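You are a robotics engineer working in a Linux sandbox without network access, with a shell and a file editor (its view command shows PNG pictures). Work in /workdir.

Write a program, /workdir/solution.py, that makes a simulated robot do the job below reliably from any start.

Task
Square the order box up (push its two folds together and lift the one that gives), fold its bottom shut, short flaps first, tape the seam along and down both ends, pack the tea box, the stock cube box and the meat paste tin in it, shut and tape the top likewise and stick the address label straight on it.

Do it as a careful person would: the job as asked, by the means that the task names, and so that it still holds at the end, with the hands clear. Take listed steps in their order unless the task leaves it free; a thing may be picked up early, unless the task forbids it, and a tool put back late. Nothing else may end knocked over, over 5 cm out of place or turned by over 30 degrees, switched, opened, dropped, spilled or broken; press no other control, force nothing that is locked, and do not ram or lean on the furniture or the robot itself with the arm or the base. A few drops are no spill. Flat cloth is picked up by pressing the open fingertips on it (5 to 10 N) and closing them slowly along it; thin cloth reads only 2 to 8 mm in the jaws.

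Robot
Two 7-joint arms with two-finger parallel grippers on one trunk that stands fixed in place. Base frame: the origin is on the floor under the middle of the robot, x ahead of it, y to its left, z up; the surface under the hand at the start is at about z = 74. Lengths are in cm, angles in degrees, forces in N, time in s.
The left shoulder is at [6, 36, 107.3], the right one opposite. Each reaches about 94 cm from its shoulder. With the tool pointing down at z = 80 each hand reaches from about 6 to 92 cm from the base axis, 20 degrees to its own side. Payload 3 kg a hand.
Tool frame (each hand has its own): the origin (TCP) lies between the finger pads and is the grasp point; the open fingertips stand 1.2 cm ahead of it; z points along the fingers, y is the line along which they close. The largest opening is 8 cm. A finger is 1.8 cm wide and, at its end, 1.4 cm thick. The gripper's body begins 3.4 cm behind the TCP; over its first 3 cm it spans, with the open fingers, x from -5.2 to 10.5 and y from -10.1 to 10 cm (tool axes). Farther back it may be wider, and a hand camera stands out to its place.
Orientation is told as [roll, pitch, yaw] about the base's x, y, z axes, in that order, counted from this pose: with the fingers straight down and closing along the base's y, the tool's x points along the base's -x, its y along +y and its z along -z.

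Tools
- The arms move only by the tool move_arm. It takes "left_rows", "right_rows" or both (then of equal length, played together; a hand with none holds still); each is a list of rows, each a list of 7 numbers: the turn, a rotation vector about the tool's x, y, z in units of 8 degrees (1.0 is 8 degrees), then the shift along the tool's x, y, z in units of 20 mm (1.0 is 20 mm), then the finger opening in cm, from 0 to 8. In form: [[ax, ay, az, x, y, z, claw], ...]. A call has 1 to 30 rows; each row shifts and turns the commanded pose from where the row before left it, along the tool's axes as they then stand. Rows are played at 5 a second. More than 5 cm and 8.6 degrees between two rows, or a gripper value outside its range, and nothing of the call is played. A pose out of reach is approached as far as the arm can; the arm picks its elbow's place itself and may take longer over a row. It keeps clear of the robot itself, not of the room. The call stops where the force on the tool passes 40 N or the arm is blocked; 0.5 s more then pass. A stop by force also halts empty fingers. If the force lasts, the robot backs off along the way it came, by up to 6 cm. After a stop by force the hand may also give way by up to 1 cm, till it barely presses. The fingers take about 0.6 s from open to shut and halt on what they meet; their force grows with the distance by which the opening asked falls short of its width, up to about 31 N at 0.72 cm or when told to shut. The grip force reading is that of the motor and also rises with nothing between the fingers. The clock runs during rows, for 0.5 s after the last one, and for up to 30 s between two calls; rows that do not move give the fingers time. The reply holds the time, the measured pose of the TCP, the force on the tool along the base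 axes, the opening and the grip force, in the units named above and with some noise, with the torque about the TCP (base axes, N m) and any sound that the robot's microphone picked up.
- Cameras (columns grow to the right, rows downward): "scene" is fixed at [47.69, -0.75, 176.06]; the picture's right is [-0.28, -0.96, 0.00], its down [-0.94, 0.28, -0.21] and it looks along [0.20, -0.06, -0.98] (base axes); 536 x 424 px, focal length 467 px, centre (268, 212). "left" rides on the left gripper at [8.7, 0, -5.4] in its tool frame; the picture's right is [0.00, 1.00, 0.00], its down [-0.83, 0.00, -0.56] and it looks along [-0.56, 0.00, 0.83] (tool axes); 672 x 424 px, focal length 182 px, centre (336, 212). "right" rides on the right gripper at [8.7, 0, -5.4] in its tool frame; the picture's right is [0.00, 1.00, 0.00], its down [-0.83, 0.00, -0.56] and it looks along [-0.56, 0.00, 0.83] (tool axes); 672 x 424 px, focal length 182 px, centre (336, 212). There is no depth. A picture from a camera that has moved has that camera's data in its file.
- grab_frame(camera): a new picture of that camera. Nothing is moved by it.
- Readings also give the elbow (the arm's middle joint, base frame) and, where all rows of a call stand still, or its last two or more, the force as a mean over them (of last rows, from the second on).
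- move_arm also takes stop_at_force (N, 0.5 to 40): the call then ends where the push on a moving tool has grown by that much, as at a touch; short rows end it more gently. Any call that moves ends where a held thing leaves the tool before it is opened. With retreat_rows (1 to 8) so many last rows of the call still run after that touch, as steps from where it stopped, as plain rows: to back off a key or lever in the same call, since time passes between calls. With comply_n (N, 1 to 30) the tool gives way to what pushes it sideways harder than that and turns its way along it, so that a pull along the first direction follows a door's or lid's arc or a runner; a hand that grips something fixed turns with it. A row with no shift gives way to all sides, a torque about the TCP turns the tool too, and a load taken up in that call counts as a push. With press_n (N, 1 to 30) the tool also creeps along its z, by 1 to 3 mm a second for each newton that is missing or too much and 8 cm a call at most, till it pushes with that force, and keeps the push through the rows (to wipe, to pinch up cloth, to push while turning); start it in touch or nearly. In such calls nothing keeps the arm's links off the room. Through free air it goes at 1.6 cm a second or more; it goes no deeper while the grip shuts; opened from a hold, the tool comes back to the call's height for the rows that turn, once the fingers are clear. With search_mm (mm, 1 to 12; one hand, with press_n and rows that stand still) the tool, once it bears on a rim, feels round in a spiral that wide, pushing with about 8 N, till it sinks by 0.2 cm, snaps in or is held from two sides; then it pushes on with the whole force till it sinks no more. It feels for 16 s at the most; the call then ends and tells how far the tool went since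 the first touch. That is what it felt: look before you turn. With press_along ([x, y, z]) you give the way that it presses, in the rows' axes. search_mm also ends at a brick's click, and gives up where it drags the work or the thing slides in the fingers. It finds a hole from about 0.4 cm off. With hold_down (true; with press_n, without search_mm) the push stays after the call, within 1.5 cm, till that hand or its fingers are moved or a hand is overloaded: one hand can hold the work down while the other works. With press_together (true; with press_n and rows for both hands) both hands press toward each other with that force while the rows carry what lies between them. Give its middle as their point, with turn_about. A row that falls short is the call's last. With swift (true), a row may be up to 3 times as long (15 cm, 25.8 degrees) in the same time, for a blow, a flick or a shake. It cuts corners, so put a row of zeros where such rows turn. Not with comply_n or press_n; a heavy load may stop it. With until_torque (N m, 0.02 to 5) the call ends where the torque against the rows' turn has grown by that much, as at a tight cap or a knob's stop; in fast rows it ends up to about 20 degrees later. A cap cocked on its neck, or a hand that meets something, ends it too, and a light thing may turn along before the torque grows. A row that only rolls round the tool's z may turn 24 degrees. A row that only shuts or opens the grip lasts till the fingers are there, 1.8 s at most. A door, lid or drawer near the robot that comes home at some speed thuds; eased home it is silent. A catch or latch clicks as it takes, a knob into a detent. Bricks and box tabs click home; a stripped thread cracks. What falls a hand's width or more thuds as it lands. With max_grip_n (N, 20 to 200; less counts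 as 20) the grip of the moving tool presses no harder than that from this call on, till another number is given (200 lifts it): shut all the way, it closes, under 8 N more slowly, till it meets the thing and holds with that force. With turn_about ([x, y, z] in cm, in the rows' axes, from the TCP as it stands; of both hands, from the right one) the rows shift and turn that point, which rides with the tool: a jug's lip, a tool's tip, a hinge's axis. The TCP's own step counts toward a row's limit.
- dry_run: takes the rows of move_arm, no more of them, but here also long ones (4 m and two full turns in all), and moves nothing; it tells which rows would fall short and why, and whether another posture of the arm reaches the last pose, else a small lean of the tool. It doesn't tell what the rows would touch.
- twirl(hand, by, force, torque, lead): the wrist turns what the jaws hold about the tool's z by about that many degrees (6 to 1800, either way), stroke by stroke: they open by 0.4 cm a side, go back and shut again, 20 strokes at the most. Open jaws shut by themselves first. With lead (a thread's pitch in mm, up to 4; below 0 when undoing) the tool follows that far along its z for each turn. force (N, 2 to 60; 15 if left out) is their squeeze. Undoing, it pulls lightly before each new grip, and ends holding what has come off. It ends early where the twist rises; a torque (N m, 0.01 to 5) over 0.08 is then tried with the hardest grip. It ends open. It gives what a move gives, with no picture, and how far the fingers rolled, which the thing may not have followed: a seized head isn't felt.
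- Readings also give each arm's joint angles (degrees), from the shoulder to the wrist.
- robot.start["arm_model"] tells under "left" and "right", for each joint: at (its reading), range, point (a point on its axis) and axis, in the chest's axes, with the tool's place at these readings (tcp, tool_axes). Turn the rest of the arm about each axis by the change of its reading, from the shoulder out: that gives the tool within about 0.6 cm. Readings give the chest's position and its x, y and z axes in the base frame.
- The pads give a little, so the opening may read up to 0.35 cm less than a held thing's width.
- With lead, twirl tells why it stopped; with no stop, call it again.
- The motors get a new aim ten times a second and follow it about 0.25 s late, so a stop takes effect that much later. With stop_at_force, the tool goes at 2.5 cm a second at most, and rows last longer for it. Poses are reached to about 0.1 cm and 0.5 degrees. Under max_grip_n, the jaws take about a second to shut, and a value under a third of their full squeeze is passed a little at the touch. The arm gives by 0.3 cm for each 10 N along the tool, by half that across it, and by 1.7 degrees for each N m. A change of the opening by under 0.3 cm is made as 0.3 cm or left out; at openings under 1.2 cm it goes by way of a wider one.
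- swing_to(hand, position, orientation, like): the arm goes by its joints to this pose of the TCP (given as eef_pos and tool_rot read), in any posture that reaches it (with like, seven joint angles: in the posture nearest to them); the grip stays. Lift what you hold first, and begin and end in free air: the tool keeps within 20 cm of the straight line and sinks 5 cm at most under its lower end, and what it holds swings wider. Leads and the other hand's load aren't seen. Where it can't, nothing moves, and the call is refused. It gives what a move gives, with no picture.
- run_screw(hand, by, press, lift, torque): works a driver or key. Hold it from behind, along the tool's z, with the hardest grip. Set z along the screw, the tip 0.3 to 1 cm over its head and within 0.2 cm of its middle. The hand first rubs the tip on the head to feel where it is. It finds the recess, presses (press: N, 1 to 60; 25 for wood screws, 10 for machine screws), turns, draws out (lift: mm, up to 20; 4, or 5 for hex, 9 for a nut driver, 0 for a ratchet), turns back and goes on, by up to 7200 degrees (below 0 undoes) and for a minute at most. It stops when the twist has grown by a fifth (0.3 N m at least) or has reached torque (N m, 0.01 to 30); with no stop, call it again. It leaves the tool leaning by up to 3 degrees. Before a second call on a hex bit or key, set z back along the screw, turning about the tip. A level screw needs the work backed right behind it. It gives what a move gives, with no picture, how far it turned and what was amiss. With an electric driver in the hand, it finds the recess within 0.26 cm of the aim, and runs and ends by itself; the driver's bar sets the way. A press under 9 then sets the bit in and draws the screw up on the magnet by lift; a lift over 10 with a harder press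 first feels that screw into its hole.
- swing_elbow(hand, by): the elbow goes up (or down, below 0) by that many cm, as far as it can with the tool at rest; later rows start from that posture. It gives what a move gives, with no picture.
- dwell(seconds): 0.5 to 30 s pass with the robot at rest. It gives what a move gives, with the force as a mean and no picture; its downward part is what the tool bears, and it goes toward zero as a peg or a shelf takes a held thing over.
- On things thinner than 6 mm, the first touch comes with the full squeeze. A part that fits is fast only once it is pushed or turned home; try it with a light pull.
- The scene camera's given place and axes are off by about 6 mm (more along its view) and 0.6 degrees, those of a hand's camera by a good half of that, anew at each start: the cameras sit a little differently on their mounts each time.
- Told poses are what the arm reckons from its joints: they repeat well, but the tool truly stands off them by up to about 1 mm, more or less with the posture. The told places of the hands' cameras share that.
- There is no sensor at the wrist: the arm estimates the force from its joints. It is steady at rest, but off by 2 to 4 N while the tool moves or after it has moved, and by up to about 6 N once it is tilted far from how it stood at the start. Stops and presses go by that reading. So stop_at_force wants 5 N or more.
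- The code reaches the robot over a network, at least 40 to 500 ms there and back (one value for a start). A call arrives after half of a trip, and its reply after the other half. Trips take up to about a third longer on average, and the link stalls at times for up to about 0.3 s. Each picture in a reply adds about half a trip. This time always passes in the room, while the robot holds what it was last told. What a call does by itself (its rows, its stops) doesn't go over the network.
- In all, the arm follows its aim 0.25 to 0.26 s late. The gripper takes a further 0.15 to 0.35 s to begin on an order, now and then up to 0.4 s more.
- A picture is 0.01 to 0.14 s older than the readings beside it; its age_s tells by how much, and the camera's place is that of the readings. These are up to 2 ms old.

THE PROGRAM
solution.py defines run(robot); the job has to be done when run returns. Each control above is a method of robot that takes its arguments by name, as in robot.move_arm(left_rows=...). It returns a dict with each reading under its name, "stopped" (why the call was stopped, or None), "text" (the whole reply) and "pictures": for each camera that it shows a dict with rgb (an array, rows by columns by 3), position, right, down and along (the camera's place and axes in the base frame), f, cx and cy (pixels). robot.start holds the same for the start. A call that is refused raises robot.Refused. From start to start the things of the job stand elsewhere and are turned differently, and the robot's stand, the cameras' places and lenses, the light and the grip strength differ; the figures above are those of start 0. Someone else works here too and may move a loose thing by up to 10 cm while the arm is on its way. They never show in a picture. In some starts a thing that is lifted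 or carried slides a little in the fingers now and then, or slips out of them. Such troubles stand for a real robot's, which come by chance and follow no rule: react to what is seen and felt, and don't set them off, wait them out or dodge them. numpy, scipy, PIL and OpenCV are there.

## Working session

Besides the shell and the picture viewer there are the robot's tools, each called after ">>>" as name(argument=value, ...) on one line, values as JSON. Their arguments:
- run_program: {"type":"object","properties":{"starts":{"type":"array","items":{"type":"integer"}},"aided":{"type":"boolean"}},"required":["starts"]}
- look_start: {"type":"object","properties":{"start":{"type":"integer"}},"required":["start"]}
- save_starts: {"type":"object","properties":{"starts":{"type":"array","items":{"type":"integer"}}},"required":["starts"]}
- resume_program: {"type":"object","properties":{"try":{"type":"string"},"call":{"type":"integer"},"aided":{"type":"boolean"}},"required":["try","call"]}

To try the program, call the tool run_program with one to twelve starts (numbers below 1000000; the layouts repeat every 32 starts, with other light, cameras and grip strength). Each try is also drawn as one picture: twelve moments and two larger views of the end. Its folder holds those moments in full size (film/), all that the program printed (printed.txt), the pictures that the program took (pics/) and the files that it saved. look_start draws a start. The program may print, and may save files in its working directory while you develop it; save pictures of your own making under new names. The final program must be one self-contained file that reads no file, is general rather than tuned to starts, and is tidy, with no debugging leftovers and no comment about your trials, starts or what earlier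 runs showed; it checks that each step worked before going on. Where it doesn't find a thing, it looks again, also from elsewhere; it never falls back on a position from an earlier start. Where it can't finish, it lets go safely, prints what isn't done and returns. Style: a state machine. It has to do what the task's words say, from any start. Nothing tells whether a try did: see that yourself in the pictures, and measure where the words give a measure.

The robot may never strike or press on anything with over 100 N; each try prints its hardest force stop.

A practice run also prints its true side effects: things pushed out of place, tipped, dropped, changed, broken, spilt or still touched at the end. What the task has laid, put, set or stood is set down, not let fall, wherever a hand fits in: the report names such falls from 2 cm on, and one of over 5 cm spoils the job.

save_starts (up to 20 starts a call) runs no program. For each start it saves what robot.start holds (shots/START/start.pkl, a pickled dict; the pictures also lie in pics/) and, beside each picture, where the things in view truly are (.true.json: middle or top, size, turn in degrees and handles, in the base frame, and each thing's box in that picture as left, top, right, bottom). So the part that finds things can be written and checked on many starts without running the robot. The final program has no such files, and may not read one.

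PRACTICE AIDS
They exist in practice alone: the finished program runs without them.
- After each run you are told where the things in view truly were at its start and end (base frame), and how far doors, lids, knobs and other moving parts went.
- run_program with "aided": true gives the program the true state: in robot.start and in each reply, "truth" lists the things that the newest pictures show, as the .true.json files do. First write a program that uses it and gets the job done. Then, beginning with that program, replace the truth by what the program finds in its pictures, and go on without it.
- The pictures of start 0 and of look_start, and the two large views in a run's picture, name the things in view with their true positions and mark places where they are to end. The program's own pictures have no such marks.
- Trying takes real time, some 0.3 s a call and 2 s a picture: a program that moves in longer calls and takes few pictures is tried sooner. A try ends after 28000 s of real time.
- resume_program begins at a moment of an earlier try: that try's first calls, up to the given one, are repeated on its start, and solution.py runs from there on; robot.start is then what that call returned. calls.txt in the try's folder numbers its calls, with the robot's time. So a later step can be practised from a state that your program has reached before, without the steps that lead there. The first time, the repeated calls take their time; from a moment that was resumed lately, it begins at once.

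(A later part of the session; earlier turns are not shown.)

```bash
cd /workdir; cat src/b_vision.py
```

```text
# ------------------------------------------------------------------ models
# A model is a list of convex faces in the frame of its Spot: along, across, up.

class Cover(np.ndarray):
    """A face of another colour, which hides the faces listed before it."""


def rectangle(length, width, along=0.0, across=0.0):
    return np.array([(1, 1), (-1, 1), (-1, -1), (1, -1)]) * (length / 2, width / 2) + (along, across)


def circle(radius, along=0.0, across=0.0):
    return np.array([(along + radius * cosd(a), across + radius * sind(a)) for a in range(0, 360, 18)])


def sheet(outline, height):
    return np.column_stack([outline, np.full(len(outline), height)])


def prism(outline, low, high):
    bottom, top = sheet(outline, low), sheet(outline, high)
    return [top] + [np.array([bottom[k - 1], bottom[k], top[k], top[k - 1]]) for k in range(len(top))]


def section(shear):
    """The corners of the box, seen along its tube."""
    signs = rectangle(2, 2)
    return signs @ [[LENGTH / 2 + BOARD * sind(shear), 0], [HALF_WIDTH * cosd(shear), WIDTH / 2 * sind(shear) + BOARD]]


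def flaps(rim, angles, outward=Z):
    """The flaps on a rim, counted left, near, right, far. At 0 they go on from the walls, at 90 they are shut."""
    faces = []
    for start, end, angle in zip(rim, np.roll(rim, -1, axis=0), angles):
        edge = unit(end - start)
        hinge = np.array([start + 0.5 * edge, end - 0.5 * edge]) + BOARD * sind(angle) * outward
        faces.append(np.vstack([hinge, hinge[::-1] + FLAP * (outward * cosd(angle) + np.cross(Z, edge) * sind(angle))]))
    return faces


def lying_tube(shear):
    corners = section(shear)
    faces = prism(corners, -WALL / 2, WALL / 2)[1:]
    for end in (-1, 1):
        faces += flaps(sheet(corners, end * WALL / 2), np.zeros(4), end * Z)
    return [face[:, (2, 0, 1)] * (1, -1, 1) + corners[0, 1] * Z for face in faces]


def standing_box(deck, shear, *flap_angles):
    faces = prism(section(shear), 0, deck - BOARD)
    return faces + flaps(faces[0], flap_angles)


FLAP_ANGLES = {'open': (0, 0, 0, 0), 'short flaps shut': (0, 90, 0, 90), 'long flaps ajar': (45, 90, 45, 90),
               'shut': (90, 90, 90, 90)}

GOODS = {'tea box': (10.0, 5.5, 4.0), 'stock cube box': (7.5, 4.8, 2.8), 'meat paste tin': (5.4, 5.4, 3.8)}

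HANDLE = prism(rectangle(12.8, 2.0, -5.55), 1.6, 4.3)
ROLL, ROLL_RADIUS = np.array([6.85, 2.75, HANDLE_HEIGHT]), 5.2  # of tape, on the gun
# On its other side the gun rests on the handle's end, and its plate hides most of the roll.
PLATE_UP = [*(face @ rot(Y, -4).T - 0.3 * Z for face in HANDLE), sheet(circle(3.6, 6.85, -2.75)[11:], 5.3),
            sheet(rectangle(12, 5.6, 5, -1.5), 5.4).view(Cover)]

# For each thing on the table: its colour, the parts that have that colour and the ways it is turned at first.
# The gun's Spot is where the jaws take it.
LOOKS = {
    'tea box': ('green', prism(rectangle(10.0, 5.5), 0, 4.0), range(0, 180, 20)),
    'stock cube box': ('orange', prism(rectangle(7.5, 4.8), 0, 2.8), range(0, 180, 20)),
    'meat paste tin': ('gold', [sheet(circle(2.7), 3.8)], [0]),
    'tape gun': ('red', HANDLE + [sheet(circle(3.6, 6.85, 2.75), 5.4)], range(-48, 49, 8)),
    'label feeder': ('dark', prism(rectangle(11.0, 12.0), 0, 7.3), range(-36, 37, 18)),
}
# The same for things that have fallen on another side, with all the ways they can be turned.
FALLEN_LOOKS = {
    'tea box': ('green', prism(rectangle(10.0, 4.0), 0, 5.5), range(0, 180, 20)),
    'stock cube box': ('orange', prism(rectangle(7.5, 2.8), 0, 4.8), range(0, 180, 20)),
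    'meat paste tin': ('red and gold', [face[:, (0, 2, 1)] + 2.7 * Z for face in prism(circle(2.7), -1.9, 1.9)],
                       range(0, 180, 30)),
    'tape gun': ('red', PLATE_UP, range(-144, 216, 8)),
}
LABEL_PAPER = [sheet(rectangle(9.8, 7.6, -0.8), 0)]
FEEDER_HEIGHT = 7.5

# The room that each takes up, in blocks of length, width, height, along and across; the main one first.
BLOCKS = {
    **{name: [(*size, 0, 0)] for name, size in GOODS.items()},
    'tape gun': [(10.6, 10.6, 5.6, 6.9, 2.7), (13, 2.4, 4.4, -5.5, 0), (10, 6, 5.6, 14, -1.5)],
    'label feeder': [(11.2, 12, 7.7, 0, 0), (3.2, 7.8, 7.7, -7, 0)],
}
# The same for a gun on edge, by its pitch: on its roll and nose, on its roll and handle, or with its roll on top.
BLOCKS_ON_EDGE = {49: [(6, 6, 10.4, 1.5, 0), (4, 3, 17, -3.5, 0), (6, 3, 22, -8.5, 0), (9, 6, 8, 9, 0)],
                  -21: [(6, 6, 10.4, -1.5, 0), (4, 6, 13.5, 4, 0), (3, 6, 16, 7.5, 0), (15, 3, 8, -11.5, 0)],
                  186: [(6, 6, 11.3, 0, 0), (9, 6, 8, -7.5, 0), (16, 3, 5, 11, 0)]}


def axle_height(pitch):
    return BLOCKS_ON_EDGE[pitch][0][2] - ROLL_RADIUS


# ------------------------------------------------------------------ vision

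def ramp(value, zero, one):
    return np.clip((value - zero) / (one - zero), 0, 1)


class View:
    """The part of a hand camera's picture that is clear of the fingers."""

    ROWS = 262
    # Hue, its tolerance, and the strengths at which a colour begins and is full.
    HUES = {'card': (55, 25, 0.06, 0.3), 'orange': (55, 20, 0.3, 0.55), 'gold': (85, 15, 0.08, 0.25),
            'green': (160, 25, 0.06, 0.25), 'red': (4, 18, 0.25, 0.6)}
    # The lightness at which a grey begins and is full.
    GREYS = {'dark': (-0.3, -0.6), 'white': (-0.1, 0.25)}

    def __init__(self, hand, picture):
        self.hand = hand
        self.told = np.array(picture['position']), np.column_stack([picture[key] for key in ('right', 'down', 'along')])
        self.position, self.axes = self.told
        self.focal, self.centre = picture['f'], np.array([picture['cx'], picture['cy']]) - 0.5
        rgb = np.asarray(picture['rgb'], np.uint8)
        self.grey = cv2.cvtColor(rgb[:self.ROWS], cv2.COLOR_RGB2GRAY)
        # Colours are taken relative to the grey things in view, starting from the gripper's body.
        logs = np.log(cv2.GaussianBlur(rgb.astype(np.float32), (0, 0), 0.8) + 6)
        chroma, light = -np.diff(logs, axis=2), logs.mean(axis=2)
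        neutral = np.linalg.norm(chroma - np.median(chroma[-30:], axis=(0, 1)), axis=2) < 0.1
        chroma = (chroma - np.median(chroma[neutral], axis=0))[:self.ROWS]
        self.light = (light - np.median(light[neutral]))[:self.ROWS]
        self.hue = np.degrees(np.arctan2(chroma[..., 1], chroma[..., 0]))
        self.strength = np.linalg.norm(chroma, axis=2)
        self.maps = {}

    def correct(self, error):
        """Allow for the camera's seat on its mount: a shift and a turn in its own axes."""
        position, camera_axes = self.told
        self.position = position + camera_axes @ error[:3]
        self.axes = camera_axes @ Rotation.from_rotvec(error[3:], degrees=True).as_matrix()
        return self

    def project(self, points):
        local = (points - self.position) @ self.axes
        return self.centre + self.focal * local[..., :2] / np.maximum(local[..., 2:], 0.5)

    def colour_map(self, colour):
        """From 0 to 1, how much each pixel has that colour. Print is filled in."""
        if colour not in self.maps:
            if ' and ' in colour:
                share = np.maximum(*map(self.colour_map, colour.split(' and ')))
            elif colour in self.HUES:
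                hue, tolerance, faint, full = self.HUES[colour]
                share = ramp(np.abs(wrap(self.hue - hue)), tolerance + 8, tolerance) * ramp(self.strength, faint, full)
            else:
                share = ramp(self.strength, 0.28, 0.16) * ramp(self.light, *self.GREYS[colour])
            size = 3 if colour in ('card', 'red', 'dark') else 7
            self.maps[colour] = cv2.morphologyEx(share.astype(np.float32), cv2.MORPH_CLOSE, np.ones((size, size)))
        return self.maps[colour]

    @staticmethod
    def sample(image, pixels, outside=0.0):
        return map_coordinates(image, [pixels[..., 1], pixels[..., 0]], order=1, cval=outside, output=float)

    def share(self, colour, points):
        return self.sample(self.colour_map(colour), self.project(points))

    def outline(self, faces, points, tangents):
        """Which points on the edges lie on the outline of the faces, and its outward normals there."""
        silhouette = np.zeros(np.add(self.grey.shape, 400), np.uint8)
        for face in faces:
            corners = np.clip(self.project(face) + 200, -9000, 9000)
            cv2.fillConvexPoly(silhouette, np.round(corners * 8).astype(np.int32), int(type(face) is not Cover),
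                               shift=3)
        pixels = self.project(points)
        normals = (self.project(points + 0.05 * tangents) - pixels) @ [[0, 1], [-1, 0]]
        normals /= np.linalg.norm(normals, axis=1, keepdims=True) + 1e-9
        behind, ahead = (self.sample(silhouette, pixels + 200 + side * 2 * normals) for side in (-1, 1))
        chosen = np.flatnonzero(np.abs(behind - ahead) > 0.9)
        return chosen, pixels[chosen], (normals * np.sign(behind - ahead)[:, None])[chosen]

    def edges(self, colour, pixels, normals, reach):
        """How far along each normal the colour ends; nan where it does not."""
        steps = np.arange(-reach - 2.5, reach + 2.51, 0.25)
        profiles = self.sample(self.colour_map(colour), pixels[:, None] + steps[:, None] * normals[:, None], np.nan)
        weights = np.sin(np.linspace(0, 2 * np.pi, 21))
        drops = np.nan_to_num(sliding_window_view(profiles, 21, axis=1) @ weights / weights[:10].sum())
        offsets = steps[10:-10]
        best = np.argmax(drops - 0.15 * np.abs(offsets) / reach, axis=1)
        return np.where(drops.max(axis=1, initial=0) > 0.3, offsets[best], np.nan)

    def features(self):
        """Rays in the camera's axes to the picture's key points, and their descriptors."""
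        sift = cv2.SIFT_create(contrastThreshold=0.02, enable_precise_upscale=True)
        points, descriptors = sift.detectAndCompute(self.grey, None)
        rays = sheet((np.array([point.pt for point in points]) - self.centre) / self.focal, 1)
        return (rays / np.linalg.norm(rays, axis=1, keepdims=True),
                np.sqrt(descriptors / descriptors.sum(axis=1, keepdims=True)))


def ray_gaps(first, second, first_rays, second_rays):
    """By what angle, in radians, rays from two views miss each other."""
    base = unit(second.position - first.position)
    first_rays, second_rays = first_rays @ first.axes.T, second_rays @ second.axes.T
    first_normals, second_normals = np.cross(base, first_rays), np.cross(base, second_rays)
    return ((first_normals * second_rays).sum(axis=-1)
            / np.sqrt((first_normals ** 2).sum(axis=-1) + (second_normals ** 2).sum(axis=-1)))


def search(views, colour, faces, spots, height):
    """The likeliest of the spots, best first: the model has its colour there and its surroundings have not."""
    faces = [face for face in faces if type(face) is not Cover]
    middles = [face.mean(axis=0) for face in faces]
    rims = [np.vstack([face, (face + np.roll(face, 1, axis=0)) / 2]) for face in faces]
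    inside = np.vstack([middle + 0.8 * (rim - middle) for middle, rim in zip(middles, rims)] + middles)
    low, high = inside.min(axis=0), inside.max(axis=0)
    ring = sheet((low + high)[:2] / 2 + circle(1.0) * (0.7 * (high - low)[:2] + 2), (low + high)[2] / 2)
    merits = []
    for part in np.array_split(spots, len(spots) // 1500 + 1):
        turns = Rotation.from_euler('z', part[:, 2:], degrees=True).as_matrix()
        points = np.vstack([inside, ring]) @ turns.transpose(0, 2, 1) + sheet(part[:, :2], TABLE + height)[:, None]
        shares = sum(view.share(colour, points) for view in views)
        merits.extend(shares[:, :len(inside)].mean(axis=1) - 0.6 * shares[:, len(inside):].mean(axis=1))
    merits = np.array(merits)
    while merits.max() > 0.15:
        best = spots[np.argmax(merits)]
        merits[np.linalg.norm((spots - best) * (1, 1, 0.03), axis=1) < 4] = 0
        yield best


def fit(views, colour, model, guess, height):
    """Move x, y, yaw and the model's own angles until its outline lies on the colour's edges.

    Returns them with the share of the outline that does, in each view.
    """
    def placed(values):
        turn = rot(Z, values[2])
        return [face @ turn.T + (values[0], values[1], TABLE + height) for face in model(*values[3:])]

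    def sides(values):
        faces = placed(values)
        starts = np.vstack(faces)
        return starts, np.vstack([np.roll(face, -1, axis=0) for face in faces]) - starts

    def edge_points(values):
        starts, spans = sides(values)
        return starts[owners] + fractions[:, None] * spans[owners]

    def misses(values):
        points = edge_points(values)
        return np.concatenate([((view.project(points[chosen]) - targets) * normals).sum(axis=1)
                               for view, chosen, targets, normals in matches] + [(values - guess)[2:] / 15])

    values = guess = np.array(guess, float)
    counts = np.ceil(np.linalg.norm(sides(values)[1], axis=1) / 0.9).astype(int)
    owners = np.repeat(np.arange(len(counts)), counts)
    fractions = np.concatenate([(np.arange(count) + 0.5) / count for count in counts])
    for reach in (14, 9, 6, 4, 3, 2):
        matches, support = [], []
        for view in views:
            chosen, pixels, normals = view.outline(placed(values), edge_points(values), sides(values)[1][owners])
            offsets = view.edges(colour, pixels, normals, reach)
            seen = np.isfinite(offsets)
            matches.append((view, chosen[seen], (pixels + offsets[:, None] * normals)[seen], normals[seen]))
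            in_picture = np.isfinite(view.sample(view.light, pixels, np.nan))
            support.append(np.sum(np.abs(offsets[seen]) < reach) / max(in_picture.sum(), len(chosen) / 2, 1))
        values = least_squares(misses, values, bounds=(guess - 20, guess + 20), loss='cauchy', f_scale=reach / 3,
                               max_nfev=8).x
    return values, np.array(support)


def locate(views, colour, model, spots, angles=(), height=0.0, tries=8, taken=lambda spot: False):
    """The best fit from among the spots that are not taken, and its support in each view."""
    fits = [(Spot(0, 0, 0), np.zeros(len(views)))]
    for guess in islice(search(views, colour, model(*angles), spots, height), tries):
        values, support = fit(views, colour, model, [*guess, *angles], height)
        if not taken(Spot(*values[:3])):
            fits.append((Spot(*values[:3]), support))
            if support.mean() > 0.8:
                break
    return max(fits, key=lambda found: found[1].max() + found[1].mean())


def grid(xs, ys, yaws):
    return np.array(list(product(xs, ys, yaws)), float)


def all_over(yaws):
    return grid(np.arange(42, 103, 1.5), np.arange(-76, 53, 1.5), yaws)


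def around(spot, span, turn):
    offsets = np.arange(-span, span + 0.1, 1.5)
    return grid(spot.x + offsets, spot.y + offsets, spot.yaw + np.arange(-turn, turn + 1, 10))


def see_box(views, shapes, yaw, deck):
    """Which of the shapes the box has and where it is, or None. The first shape has the benefit of the doubt."""
    models = {'flat': (partial(lying_tube, 2), ()), 'lying': (lying_tube, (63,)),
              **{shape: (partial(standing_box, deck), (90, *angles)) for shape, angles in FLAP_ANGLES.items()}}
    spots = grid(np.arange(48, 87, 2), np.arange(-40, 21, 2), yaw + np.arange(-25, 26, 10))
    fits = {shape: locate(views, 'card', models[shape][0], spots, models[shape][1], tries=2) for shape in shapes}
    shape = max(fits, key=lambda shape: fits[shape][1].mean() + 0.08 * (shape == shapes[0]))
    spot, support = fits[shape]
    return (shape, replace(spot, yaw=wrap(spot.yaw + 35, 180) - 35)) if support.mean() > 0.55 else None


def facing_lid(views, tin):
    """A fallen tin has much the same outline from all sides. Its golden ends tell how it is turned."""
    view = max(views, key=lambda view: view.share('red', sheet(circle(1.5, tin.x, tin.y), TABLE + 4)).sum())

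    def lid_seen(spot):
        facing = unit(view.position - spot.point(up=2.7)) @ spot.across
        lid = np.array([spot.point(along, 1.9 * np.sign(facing), up) for along, up in circle(1.8, 0, 2.7)])
        return abs(facing) * (view.share('gold', lid).mean() - 0.5)

    return max((replace(tin, yaw=yaw) for yaw in range(0, 180, 5)), key=lid_seen)


def see_thing(views, name, taken, near=None, sure=0.68, anyhow=False):
    """Where the thing is, or None. With anyhow it may have fallen, else it lies as it did."""
    def attempt(fallen):
        colour, faces, yaws = (FALLEN_LOOKS if fallen else LOOKS)[name]
        if anyhow:
            yaws = FALLEN_LOOKS[name][2]
        elif near and name == 'tape gun':
            yaws = near.yaw + np.array(LOOKS[name][2])
        places = around(near, 12, 0) if near else all_over([0])
        spots = np.vstack([places * (1, 1, 0) + (0, 0, yaw) for yaw in yaws])
        spot, support = locate(views, colour, lambda: faces, spots, tries=8 if near else 20, taken=taken)
        return replace(spot, fallen=fallen), support

    spot, support = max(map(attempt, (False, True) if anyhow else (bool(near and near.fallen),)),
                        key=lambda found: found[1].max() + found[1].mean() - 0.09 * found[0].fallen)
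    if spot.fallen and name == 'meat paste tin':
        spot = facing_lid(views, spot)
    return spot if support.max() > sure else None


def see_dropped_gun(views, taken, likely_flat):
    """Where the gun is and how it lies or stands, or None. It takes views from several sides to tell."""
    def attempt(faces, height=0.0, **how):
        spot, _ = locate(views, 'red', lambda: faces, all_over(range(-144, 216, 9)), height=height, taken=taken)
        spot, support = locate(views, 'red', lambda: faces, around(spot, 0, 0), height=height)
        return replace(spot, **how), support

    def on_edge(pitch):
        turn = rot(Y, pitch) @ rot(X, -90)
        return attempt([(face - ROLL) @ turn.T for face in HANDLE], axle_height(pitch), fallen=True, pitch=pitch)

    spot, support = max(attempt(LOOKS['tape gun'][1]), attempt(PLATE_UP, fallen=True), *map(on_edge, BLOCKS_ON_EDGE),
                        key=lambda found: found[1].mean() + 0.1 * (likely_flat and not found[0].pitch))
    return spot if np.sum(support > 0.45) >= 3 else None


def see_in_box(view, name, box):
    """Whether some square centimetres of the thing's colour show inside the box, however it lies there."""
    floor = np.array([box.point(along / 2, across / 2, 3) for along, across in product(range(-22, 23), range(-16, 17))])
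    shows = view.share(FALLEN_LOOKS[name][0], floor) > 0.7
    if name == 'stock cube box':  # the tape in the seam has its colour, but lies in the shade
        shows &= view.sample(view.light, view.project(floor)) > -1
    return shows.sum() / 4 > 6


def see_gun_slip(views, pose):
    """How the gun has shifted and turned in the jaws of the hand at that pose, in its tool frame, or None."""
    # It can only move in the plane of the pads, so that plane takes the table's place.
    plane = pose[1][:, (0, 2, 1)] * (-1, 1, 1)
    for view in views:
        view.position, view.axes = (view.position - pose[0]) @ plane + TABLE * Z, plane.T @ view.axes
    handle = [(face - HANDLE_HEIGHT * Z)[:, (0, 2, 1)] * (1, -1, 1) for face in HANDLE]
    spot, support = locate(views, 'red', lambda: handle, grid(range(-1, 12), (-1, 0, 1), range(-20, 25, 4)))
    return (np.array([-spot.x, 0, spot.y]), rot(Y, spot.yaw)) if support.max() > 0.5 else None


def see_label(views, near, height):
    spot, support = locate(views, 'white', lambda: LABEL_PAPER, around(near, 7.5, 30), height=height)
    return spot if support.max() > 0.7 else None


def see_tape(views, box, deck):
    """Whether tape covers both sides of the seam and runs down the near end."""
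    def covered(points, beside):
        def strength(view, across):
            return view.sample(view.strength, view.project(points + across * box.across), np.nan)
        return max(np.mean(np.minimum(strength(view, -0.6), strength(view, 0.6))
                           > np.fmin(strength(view, -beside), strength(view, beside)) + 0.08) for view in views)
    return (covered(np.array([box.point(along, 0, deck) for along in range(-11, 12)]), 6) > 0.85
            and covered(np.array([box.point(-HALF_LENGTH, 0, deck - down) for down in (1, 1.5, 2, 2.5, 3)]), 6) > 0.7)


def see_table_edge(views):
    """The x of the table's near edge: there the light changes all along a line, in every view."""
    xs = np.arange(30, 66, 0.25)
    points = grid(xs, np.arange(-50, 41, 2), [TABLE])
    steps = [np.abs(view.sample(view.light, view.project(points + 0.4 * X), np.nan)
                    - view.sample(view.light, view.project(points - 0.4 * X), np.nan)) for view in views]
    mean = np.nansum(steps, axis=0) / np.maximum(np.isfinite(steps).sum(axis=0), 3)
    return xs[np.median(mean.reshape(len(xs), -1), axis=1).argmax()]


class Cameras:
    """The two hand cameras."""

    def __init__(self, robot):
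        self.robot = robot
        self.errors = {hand: np.zeros(6) for hand in SIDE}

    def look(self, *hands):
        return [View(hand, self.robot.grab_frame(camera=hand)['pictures'][hand]).correct(self.errors[hand])
                for hand in hands]

    def calibrate(self, views):
        """Find how the cameras sit on their mounts, from points that several views share."""
        matches = []
        for (first, (rays, looks)), (second, (other_rays, other_looks)) in combinations(
                [(view, view.features()) for view in views], 2):
            likeness = looks @ other_looks.T * (np.abs(ray_gaps(first, second, rays[:, None], other_rays)) < 0.03)
            partners = likeness.argmax(axis=1)
            second_best, best = np.sort(likeness, axis=1)[:, -2:].T
            sure = ((likeness.argmax(axis=0)[partners] == np.arange(len(rays)))
                    & (best > 0.88) & (1 - best < 0.55 * (1 - second_best)))
            matches.append((first, second, rays[sure], other_rays[partners[sure]]))

        def misses(errors):
            self.errors = dict(zip(SIDE, errors.reshape(2, 6)))
            for view in views:
                view.correct(self.errors[view.hand])
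            return np.concatenate([views[0].focal * ray_gaps(*match) for match in matches] + [0.6 * errors])

        errors = np.zeros(12)
        for scale in (2, 0.8, 0.3):
            errors = least_squares(misses, errors, loss='cauchy', f_scale=scale).x
        misses(errors)
```

```bash
cd /workdir; sed -n 1,420p src/c_job.py
```

```text
# --------------------------------------------------------------- clearance

def wrist_of(pose):
    return pose[0] - 20.7 * pose[1][:, 2]


def hand_outline(hand, pose, opening):
    """Points on the outside of a gripper and of the wrist's housing, which faces the elbow."""
    body = product((-2.2, 2.2), np.linspace(-10, 10, 9), (-3.4, -10, -12.5, -15))
    block = product((-5.2,), (-1.5, 1.5), (-4.6, -8))
    camera = product((6, 8, 10.5), (-1.5, 1.5), (-4.6, -7.5))
    fingers = product((-0.9, 0.9), np.outer((-1, 1), (opening / 2, opening / 2 + 1.4)).ravel(), (1.2,))
    gripper = np.vstack([*body, *block, *camera, *fingers, sheet(circle(5), -14), sheet(circle(5), -20)])
    housing = np.vstack([sheet(circle(5.5, 8.8), side) for side in (-5, 2, 9.5)])[:, (0, 2, 1)]
    wrist_axes = axes(pose[1][:, 2], (SHOULDER[hand] - wrist_of(pose)) / 2 + 22 * Z)
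    return np.vstack([pose[0] + gripper @ pose[1].T, wrist_of(pose) + housing @ wrist_axes.T])


def footprint(spot, length, width):
    return np.array([spot.point(a * length / 2, b * width / 2, 1) for a, b in product(np.linspace(-1, 1, 5), repeat=2)])


def blocks_of(name, spot):
    blocks = np.array(BLOCKS_ON_EDGE.get(spot.pitch, BLOCKS[name]))
    if not spot.fallen:
        return blocks
    return blocks[:, (0, 2, 1, 3, 4)] if name in GOODS else blocks * (1, 1, 1, 1, -1)


def outline_of(name, spot):
    return np.vstack([footprint(spot.moved(*block[3:]), *block[:2]) for block in blocks_of(name, spot)])


def clearance(points, spot, blocks):
    """How far the points keep from blocks that stand on the table; below 0 inside one."""
    blocks = np.array(blocks, float)
    local = (np.atleast_2d(points) - spot.centre) @ np.column_stack([spot.along, spot.across, Z])
    excess = np.abs(local[:, None] - sheet(blocks[:, 3:], 0)) - blocks[:, :3] * (0.5, 0.5, 1)
    return np.min(np.linalg.norm(np.maximum(excess, 0), axis=2) + np.minimum(excess.max(axis=2), 0))


def spare_reach(hand, pose):
    """How much farther the arm could stretch."""
    offset = (SHOULDER[hand] - wrist_of(pose)) @ pose[1]
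    return 70.5 - np.hypot(offset[2], np.linalg.norm(offset[:2]) - 8.8)


def within_reach(hand, pose):
    """A pose high over the table, drawn toward the shoulder as far as the arm needs."""
    back = unit((SHOULDER[hand] - pose[0]) * (1, 1, 0))
    return next((nearer for nearer in (shifted(pose, cm * back) for cm in range(15)) if spare_reach(hand, nearer) > 2),
                pose)


def pointing_down(swing, tilt=0.0):
    """Tool axes with the camera swung round from the robot's side and lowered by tilt."""
    return rot(Z, swing) @ TOOL_DOWN @ rot(Y, -tilt)


# --------------------------------------------------------------------- job

@dataclass(frozen=True)
class Clamp:
    """Both hands' fingertips against opposite walls of the box. They slide if they lean much."""
    spot: Spot      # under the point between the hands
    half: float     # from that point to the walls
    height: float
    rolls: tuple    # of the left and the right hand, from the camera pointing up
    gap: float = 0.0
    turn: float = 0.0

    TIP = np.array([0.9, 0.0, 1.2])
    LEAN = 12

    def but(self, **changes):
        return replace(self, **changes)

    def poses(self, *gaps):
        across, poses = self.spot.across, {}
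        for (hand, side), roll, gap in zip(SIDE.items(), self.rolls, gaps or [self.gap] * 2):
            tool_axes = rot(across, roll + self.turn) @ axes(-side * across * cosd(self.LEAN) - Z * sind(self.LEAN), Z)
            poses[hand] = placing(self.TIP, self.spot.point(0, side * (self.half + gap), self.height), tool_axes)
        return poses


@dataclass(frozen=True)
class Stowage:
    """How one of the goods is held and where it goes on the floor of the box."""
    hand: str           # its camera points to the long wall on its own side
    place: tuple        # the middle of the thing, along and across the box
    overhang: float     # how far that lies from the TCP toward the camera
    grip_height: float  # the TCP above its underside
    tilt: float = 0.0   # of the hand alone, toward its camera
    lean: float = 0.0   # of hand and thing, away from the robot
    spare: float = 0.0  # left under it, so that the fingers keep off its neighbour


# The hand all but fills the box, and the short flaps sweep its ends when they are
# creased. So the goods go in near the middle, the lowest first.
STOWAGE = {
    'stock cube box': Stowage('right', (-3.8, -0.1), 2.3, 2.1, lean=20.0),
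    'meat paste tin': Stowage('right', (1.45, 5.2), -0.7, 3.3, tilt=16.0),
    'tea box': Stowage('left', (2.05, -3.1), -0.45, 3.7, lean=-8.0, spare=0.7),
}

# Where the left hand goes to calibrate its camera (x, y, height, swing, tilt); the right one mirrors it.
SURVEY = [(50, 24, 29, 0, 40), (62, 38, 30, 25, 5), (66, 26, 28, -30, -5), (68, 32, 30, -85, 15), (60, 30, 30, -45, 25),
          (58, 20, 38, 10, 5)]

# Where the hands go to look at the work: x, to either side of the box, height and tilt.
VIEWPOINTS = [(49, 22, 39, 20), (56, 34, 38, 12), (44, 17, 44, 22)]

# The shapes that the box goes through, each with the state that takes it on from there.
STAGES = {'flat': 'square', 'lying': 'stand_on_end', 'open': 'fold_short_flaps', 'short flaps shut': 'fold_long_flaps',
          'long flaps ajar': 'tape', 'shut': 'inspect_tape'}

# How the tape gun sits in the jaws, as a shift and a turn: when taken from its upper side, and from the other.
NO_SLIP = np.zeros(3), np.eye(3)
BEHIND_PLATE = -PLATE_OVERHANG * X, np.eye(3)

# Ever harder tries to cut the tape: how far the roller goes toward the wall and up, and the gun's tilt.
CUTTING = [(0.1, 0, 46), (0.25, 0, 41), (0.45, 0.2, 40), (0.65, 0.5, 39), (0.85, 0.8, 37), (1, 1.1, 34)]

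STEPS = ['square the box up', 'fold the bottom shut', 'tape the bottom', 'pack the goods',
         'fold the top shut', 'tape the top', 'stick the label on']


class Job:
    """The state machine. Each state is a method that returns the next one."""

    VISITS = 12  # to one state, at one stage of the job

    def __init__(self, robot):
        self.arms = Arms(robot)
        self.cameras = Cameras(robot)
        self.box = Spot(65, -8, 0)  # until it has been seen: in front of the robot
        self.table_edge = None
        self.blank = None           # where it lay flat: that much of the table is free
        self.bench = None           # where it is worked on
        self.things = {}
        self.misses = Counter()     # how often a hand has gone for each in vain
        self.handled = set()        # the things that have been in the jaws
        self.gun_home = None
        self.gun_slip = NO_SLIP     # how the gun has shifted and turned in the jaws
        self.strips = Counter()     # of tape, on each end of the box
        self.upright = False
        self.packed = set()
        self.done = set()
        self.visits = Counter()

    def run(self, state='calibrate'):
        while state and self.visits[self.stage(state)] < self.VISITS:
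            self.visits[self.stage(state)] += 1
            try:
                state = self.step(state)
            except (Setback, self.arms.robot.Refused) as trouble:
                print(f'{state}: {trouble}')
                self.withdraw()
                state = getattr(trouble, 'back_to', None) or state
        missing = [step for step in STEPS if step not in self.done] + ['put the tape gun back'] * bool(self.gun_home)
        print('Not done: ' + ', '.join(missing) if missing else 'The order is packed, taped and labelled.')

    def stage(self, state):
        return state, self.end, len(self.packed)

    def step(self, state):
        return getattr(self, state)()

    def withdraw(self):
        """Let go and take the hands up. A state puts down what it carries before it fails."""
        for hand in SIDE:
            self.arms.sync(hand)
            self.arms.grip(hand, min(self.arms.width(hand) + 1.5, 8))
        self.rise(self.deck + 15)

    def rise(self, height, *hands):
        """Lift the hands straight up to at least that height over the table."""
        hands = hands or SIDE
        for _ in range(2):
            self.arms.sync(*hands)
            if self.arms.shift({hand: max(0, TABLE + height - self.arms.aim[hand][0][2]) * Z for hand in hands}):
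                break

    def park(self, hand):
        self.arms.cruise([{hand: (np.array([42, 58 * SIDE[hand], TABLE + 40]), TOOL_DOWN)}])

    # ---- what is where

    @property
    def end(self):
        """The end of the box that is up."""
        return 'top' if self.upright else 'bottom'

    @property
    def deck(self):
        """The height of that end when it is shut."""
        return 10.64 if self.upright else 18.87

    def seek(self, what, *ways_to_see):
        """Look with both hands, from one viewpoint after another, until one of the ways finds it in the views."""
        for see, (x, aside, up, tilt) in product(ways_to_see, VIEWPOINTS):
            self.arms.cruise([{hand: (np.array([x, self.box.y + side * aside, TABLE + up]), pointing_down(0, tilt))
                               for hand, side in SIDE.items()}], claw=8)
            found = see(self.cameras.look(*SIDE))
            if found:
                return found
        raise Setback(f'the {what} is not to be seen')

    def taken(self, name, spot):
        """Whether that is the middle of another thing."""
        return self.room(spot.point(up=1), name) < -2

    def recognise(self, name, views, **how):
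        return see_thing(views, name, partial(self.taken, name), **how)

    def find_box(self, shape, *others):
        """Look at the box and at what is round it. If it has one of the other shapes, go to the state for that."""
        def see(views):
            for name, spot in self.things.items():
                self.things[name] = not spot.pitch and self.recognise(name, views, near=spot) or spot
            return next(filter(None, (see_box(views, (shape, *others), self.box.yaw + turn, self.deck)
                                      for turn in (0, -60, 60))), None)

        seen, self.box = self.seek('box', see)
        check(seen == shape, f'the box is not as expected ({seen})', back_to=STAGES[seen])
        return self.box

    def check_box_stayed(self, shape):
        """A last look from where the hands are."""
        found = see_box(self.cameras.look(*SIDE), [shape], self.box.yaw, self.deck)
        check(not found or found[1].distance(self.box) < 1.5, 'the box has been moved')

    def find_thing(self, name, **how):
        """Look for it round its last place, then all over the table."""
        places = [self.things[name], None] if name in self.things else [None]
        recognise = partial(self.recognise, name, anyhow=name in self.handled, **how)
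        self.things[name] = self.seek(name, *[partial(recognise, near=near) for near in places])
        return self.things[name]

    def find_gun(self):
        """Once it has been carried, it may have fallen behind the box, or stand on edge."""
        name, before = 'tape gun', self.things['tape gun']
        if name not in self.handled:
            return self.find_thing(name)
        likely_flat = self.misses[name] < 2
        if likely_flat:
            with suppress(Setback):
                gun = self.find_thing(name, sure=0.8)
                # Its handle looks the same from both ends, so a gun that has moved gets a second look.
                return gun if gun.distance(before) < 3 else self.find_thing(name, sure=0.8)
        else:
            self.misses[name] = 0
        gun = see_dropped_gun(self.look_all_round(), partial(self.taken, name), likely_flat)
        check(gun, 'the tape gun is not to be seen')
        self.things[name] = gun
        return gun

    def look_closely(self, hand, name):
        """Whether the thing has stayed where it was seen."""
        before = self.things[name]
        found = self.recognise(name, self.cameras.look(hand), near=before, sure=0.3 if name in GOODS else 0.45)
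        check(found, f'the {name} is not where it was')
        self.things[name] = found
        return found.distance(before) < 1.5

    def room(self, points, *ignored):
        """How far the points keep from the things on the table."""
        return min((clearance(points, spot, blocks_of(name, spot)) for name, spot in self.things.items()
                    if name not in ignored), default=np.inf)

    def room_by_box(self, points, *ignored, box=None):
        block = (2 * HALF_LENGTH, 2 * HALF_WIDTH, self.deck + FLAP + 0.2, 0, 0)
        return min(self.room(points, *ignored), clearance(points, box or self.box, [block]) - 1)

    def box_can_go(self, goal):
        return all(self.room(footprint(self.box.toward(goal, share), 2 * HALF_LENGTH, 2 * HALF_WIDTH)) > 1
                   for share in (0.5, 1))

    # ---- getting to know the table

    def look_all_round(self):
        views = []
        for x, y, up, swing, tilt in SURVEY:
            self.arms.travel([{hand: (np.array([x, side * y - 4, TABLE + up]), pointing_down(side * swing, tilt))
                               for hand, side in SIDE.items()}], claw=8)
            views += self.cameras.look(*SIDE)
        return views

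    def calibrate(self):
        views = self.look_all_round()
        self.cameras.calibrate(views)
        self.table_edge = see_table_edge(views)
        return 'survey'

    def survey(self):
        self.blank = self.find_box('flat')
        for name in LOOKS:
            self.find_thing(name)
        return 'square'

    # ---- squaring the box up

    @staticmethod
    def tube_clamp(tube):
        """The two pairs of fingertips stand at an angle, so only a square tube fits between them."""
        return Clamp(tube.moved(-1.2), HALF_LENGTH, 12.0, rolls=(-55, -25))

    @staticmethod
    def at_folds(blank, rest, shear, squeeze, lift=0.0, roll=None, lean=0.0, shift=0.0):
        """Finger sides at both folds. As the tube opens it slides to rest; sheared far over, it rolls on its edge."""
        spot = blank.toward(rest, ramp(shear, 25, 80))
        u, v = spot.along, spot.across
        if roll is None:
            roll = ramp(shear, 40, 80) * bearing((LENGTH + WIDTH * cosd(shear), WIDTH * sind(shear)))
            lean = max(0, shear - roll - 42)
        left = LENGTH * (v * cosd(roll) + Z * sind(roll))
        right = WIDTH * (-v * cosd(shear - roll) + Z * sind(shear - roll))
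        edge = spot.point(0, -shift - (left + right) @ v / 2, BOARD + lift)
        gap = 0.25 * ramp(shear, 2, 90) - squeeze
        steep = shear - roll - lean
        dodge = max(0, 4.3 * sind(steep) - 5.8 * cosd(steep)) / sind(shear - roll)
        return {'left': placing((-0.9, 0, 1.2), edge + left + (gap + dodge) * v, rot(u, -lean) @ axes(-Z, v)),
                'right': placing((-0.9, 0, 1.0), edge + right - gap * v, axes(-Z, -v))}

    def plan_squaring(self, blank):
        """Where to open the blank and where to leave the tube, so that both hands have room and reach."""
        def merit(plan):
            start, rest = plan
            tube = rest.moved(0, -6.5)
            clamping = self.tube_clamp(tube).but(height=10.7).poses(2, 5)
            opening = [self.at_folds(start, rest, shear, squeeze) for shear, squeeze in ((2, -0.8), (30, 0), (50, 0))]
            rooms = [min(self.room(hand_outline(hand, pose, 4.5)) for hand, pose in clamping.items()),
                     min(self.room(hand_outline('left', poses['left'], 4), *GOODS) for poses in opening)]
            reach = min(spare_reach(hand, poses[hand]) for hand, poses in product(SIDE, (clamping, opening[0])))
            return (sum(min(room - 1.2, 0) for room in rooms) + 0.3 * min(reach - 9, 0)
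                    + 0.5 * min(self.room(footprint(tube, TUBE, 32)), 0) - 0.4 * (start is not blank)
                    - 0.03 * start.distance(blank) - 0.08 * rest.distance(start) - 0.04 * abs(rest.yaw - start.yaw))

        def is_free(spot):
            near_edge = [spot.point(-TUBE / 2, across, 1) for across in range(-20, 21, 2)]
            return spot.x > max(54, self.table_edge + 5) and self.room(near_edge) > -0.5

        starts = [blank, *takewhile(is_free, (blank.moved(-back) for back in range(2, 17, 2)))]
        return max(((start, replace(start.moved(0, shift), yaw=start.yaw + turn))
                    for start, shift, turn in product(starts, range(0, 7, 2), range(-16, 17, 4))), key=merit)

    def slide(self, hand, touch, shift, force=7):
        """Put the fingertips down on a thing and draw it along the table."""
        arms = self.arms
        arms.travel([{hand: shifted(touch, 5 * Z)}], step=3)
        unloaded = arms.force(hand)
        arms.go(hand, shifted(touch, -0.4 * Z), step=0.3, stop_at_force=6)
        arms.sync(hand)
        arms.shift({hand: shift}, step=0.6, **arms.pressing(hand, -Z, force, unloaded))
        self.rise(self.deck + 13, hand)

    def square(self):
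        """Push the folds together, lift the one that gives and bend it well past upright."""
        arms, blank = self.arms, self.find_box('flat', 'lying')
        start, rest = self.plan_squaring(blank)
        if start is not blank:
            hand = 'left' if blank.y > 0 else 'right'
            touch = placing((0, 0, 1.2), blank.point(up=2 * BOARD), pointing_down(blank.yaw))
            arms.travel([{hand: shifted(touch, 20 * Z)}], claw=8)
            self.slide(hand, touch, start.centre - blank.centre)
            return 'square'
        hands = partial(self.at_folds, blank, rest)
        arms.travel([hands(2, 0, 22), hands(2, 2, 15)], claw=4)
        self.check_box_stayed('flat')

        # Coming down inside the folds and moving out nudges aside what lies too near them.
        arms.travel([hands(2, 2, 5)])
        check(arms.move([hands(2, 2, 1), hands(2, -0.8, 1), hands(2, -0.8)], step=0.5, stop_at_force=12),
              'the fingers met something on their way to the folds')
        unloaded = arms.squeeze(blank.across)
        arms.move([hands(2, 0.4), hands(7, 0.4), hands(7, 0.9)], step=0.2)
        check(arms.squeeze(blank.across) - unloaded > 6, 'the fingers found no folds to push')
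        self.bend_over(hands)
        self.box = rest.moved(0, -6.5)
        return 'stand_on_end'

    def bend_over(self, hands):
        """Take the folds along their arcs and back, until the tube lies on its long wall again."""
        arms, reached = self.arms, 7
        arcs = {shear: hands(shear, np.interp(shear, (7, 25), (0.9, 0.4)))
                for shear in (10, 14, 17, 21, *np.linspace(25, 131, 19))}
        # The tube topples if it is let go on its edge, so after a stop the hands go on from where they are.
        for _ in range(3):
            ahead = [poses for shear, poses in arcs.items() if shear > reached]
            if reached > 120 or arms.move(ahead, step=0.8 if reached < 10 else 0.4):
                break
            reached = min(arcs, key=lambda shear: sum(np.linalg.norm(arcs[shear][hand][0] - arms.pose(hand)[0])
                                                      for hand in SIDE))
        else:
            arms.move([poses for shear, poses in arcs.items() if reached / 2 < shear <= reached][::-1], step=0.8)
            raise Setback('the blank jammed')
        arms.move([hands(120, 0.4), hands(110, 0.4), hands(103, 0.4, roll=30, lean=31, shift=1),
                   hands(98, 0.4, roll=20, lean=36, shift=2), hands(92, 0.4, roll=10, lean=30, shift=3),
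                   hands(86, 0.4, roll=4, lean=20, shift=3), hands(80, 0.4, roll=0, lean=10, shift=3)], step=1.2)
        arms.move([hands(80, -2, roll=0, lean=10, shift=3), hands(80, -3, 3, roll=0, shift=3)], step=0.5)
        arms.move([{**hands(80, -6, 5, roll=0, shift=3), 'left': hands(80, -3, 17, roll=0, shift=3)['left']}])
        self.rise(26)

    def benches(self):
        """Places for the box, about where the blank lay."""
        xs = np.unique(np.maximum(np.arange(60, 68), self.table_edge + 8))
        ys = np.arange(min(self.blank.y - 12, -8), max(self.blank.y + 12, -6))
        return [Spot(x, y, -12) for x, y in product(xs, ys)]

    def choose_bench(self):
        """The roomiest of them that is far enough out for the right arm to tape the near end."""
        def merit(spot):
            room = min(self.room(spot.centre) - 17.5, self.room(spot.centre, *GOODS, 'tape gun') - 21)
            return min(room, 0) + 0.1 * min(room, 4) - 0.05 * abs(spot.y + 8) - 0.1 * abs(spot.x - 62)

        far_enough = [spot for spot in self.benches() if np.linalg.norm((spot.centre - SHOULDER['right'])[:2]) > 61.5]
        return max(far_enough, key=merit)
```

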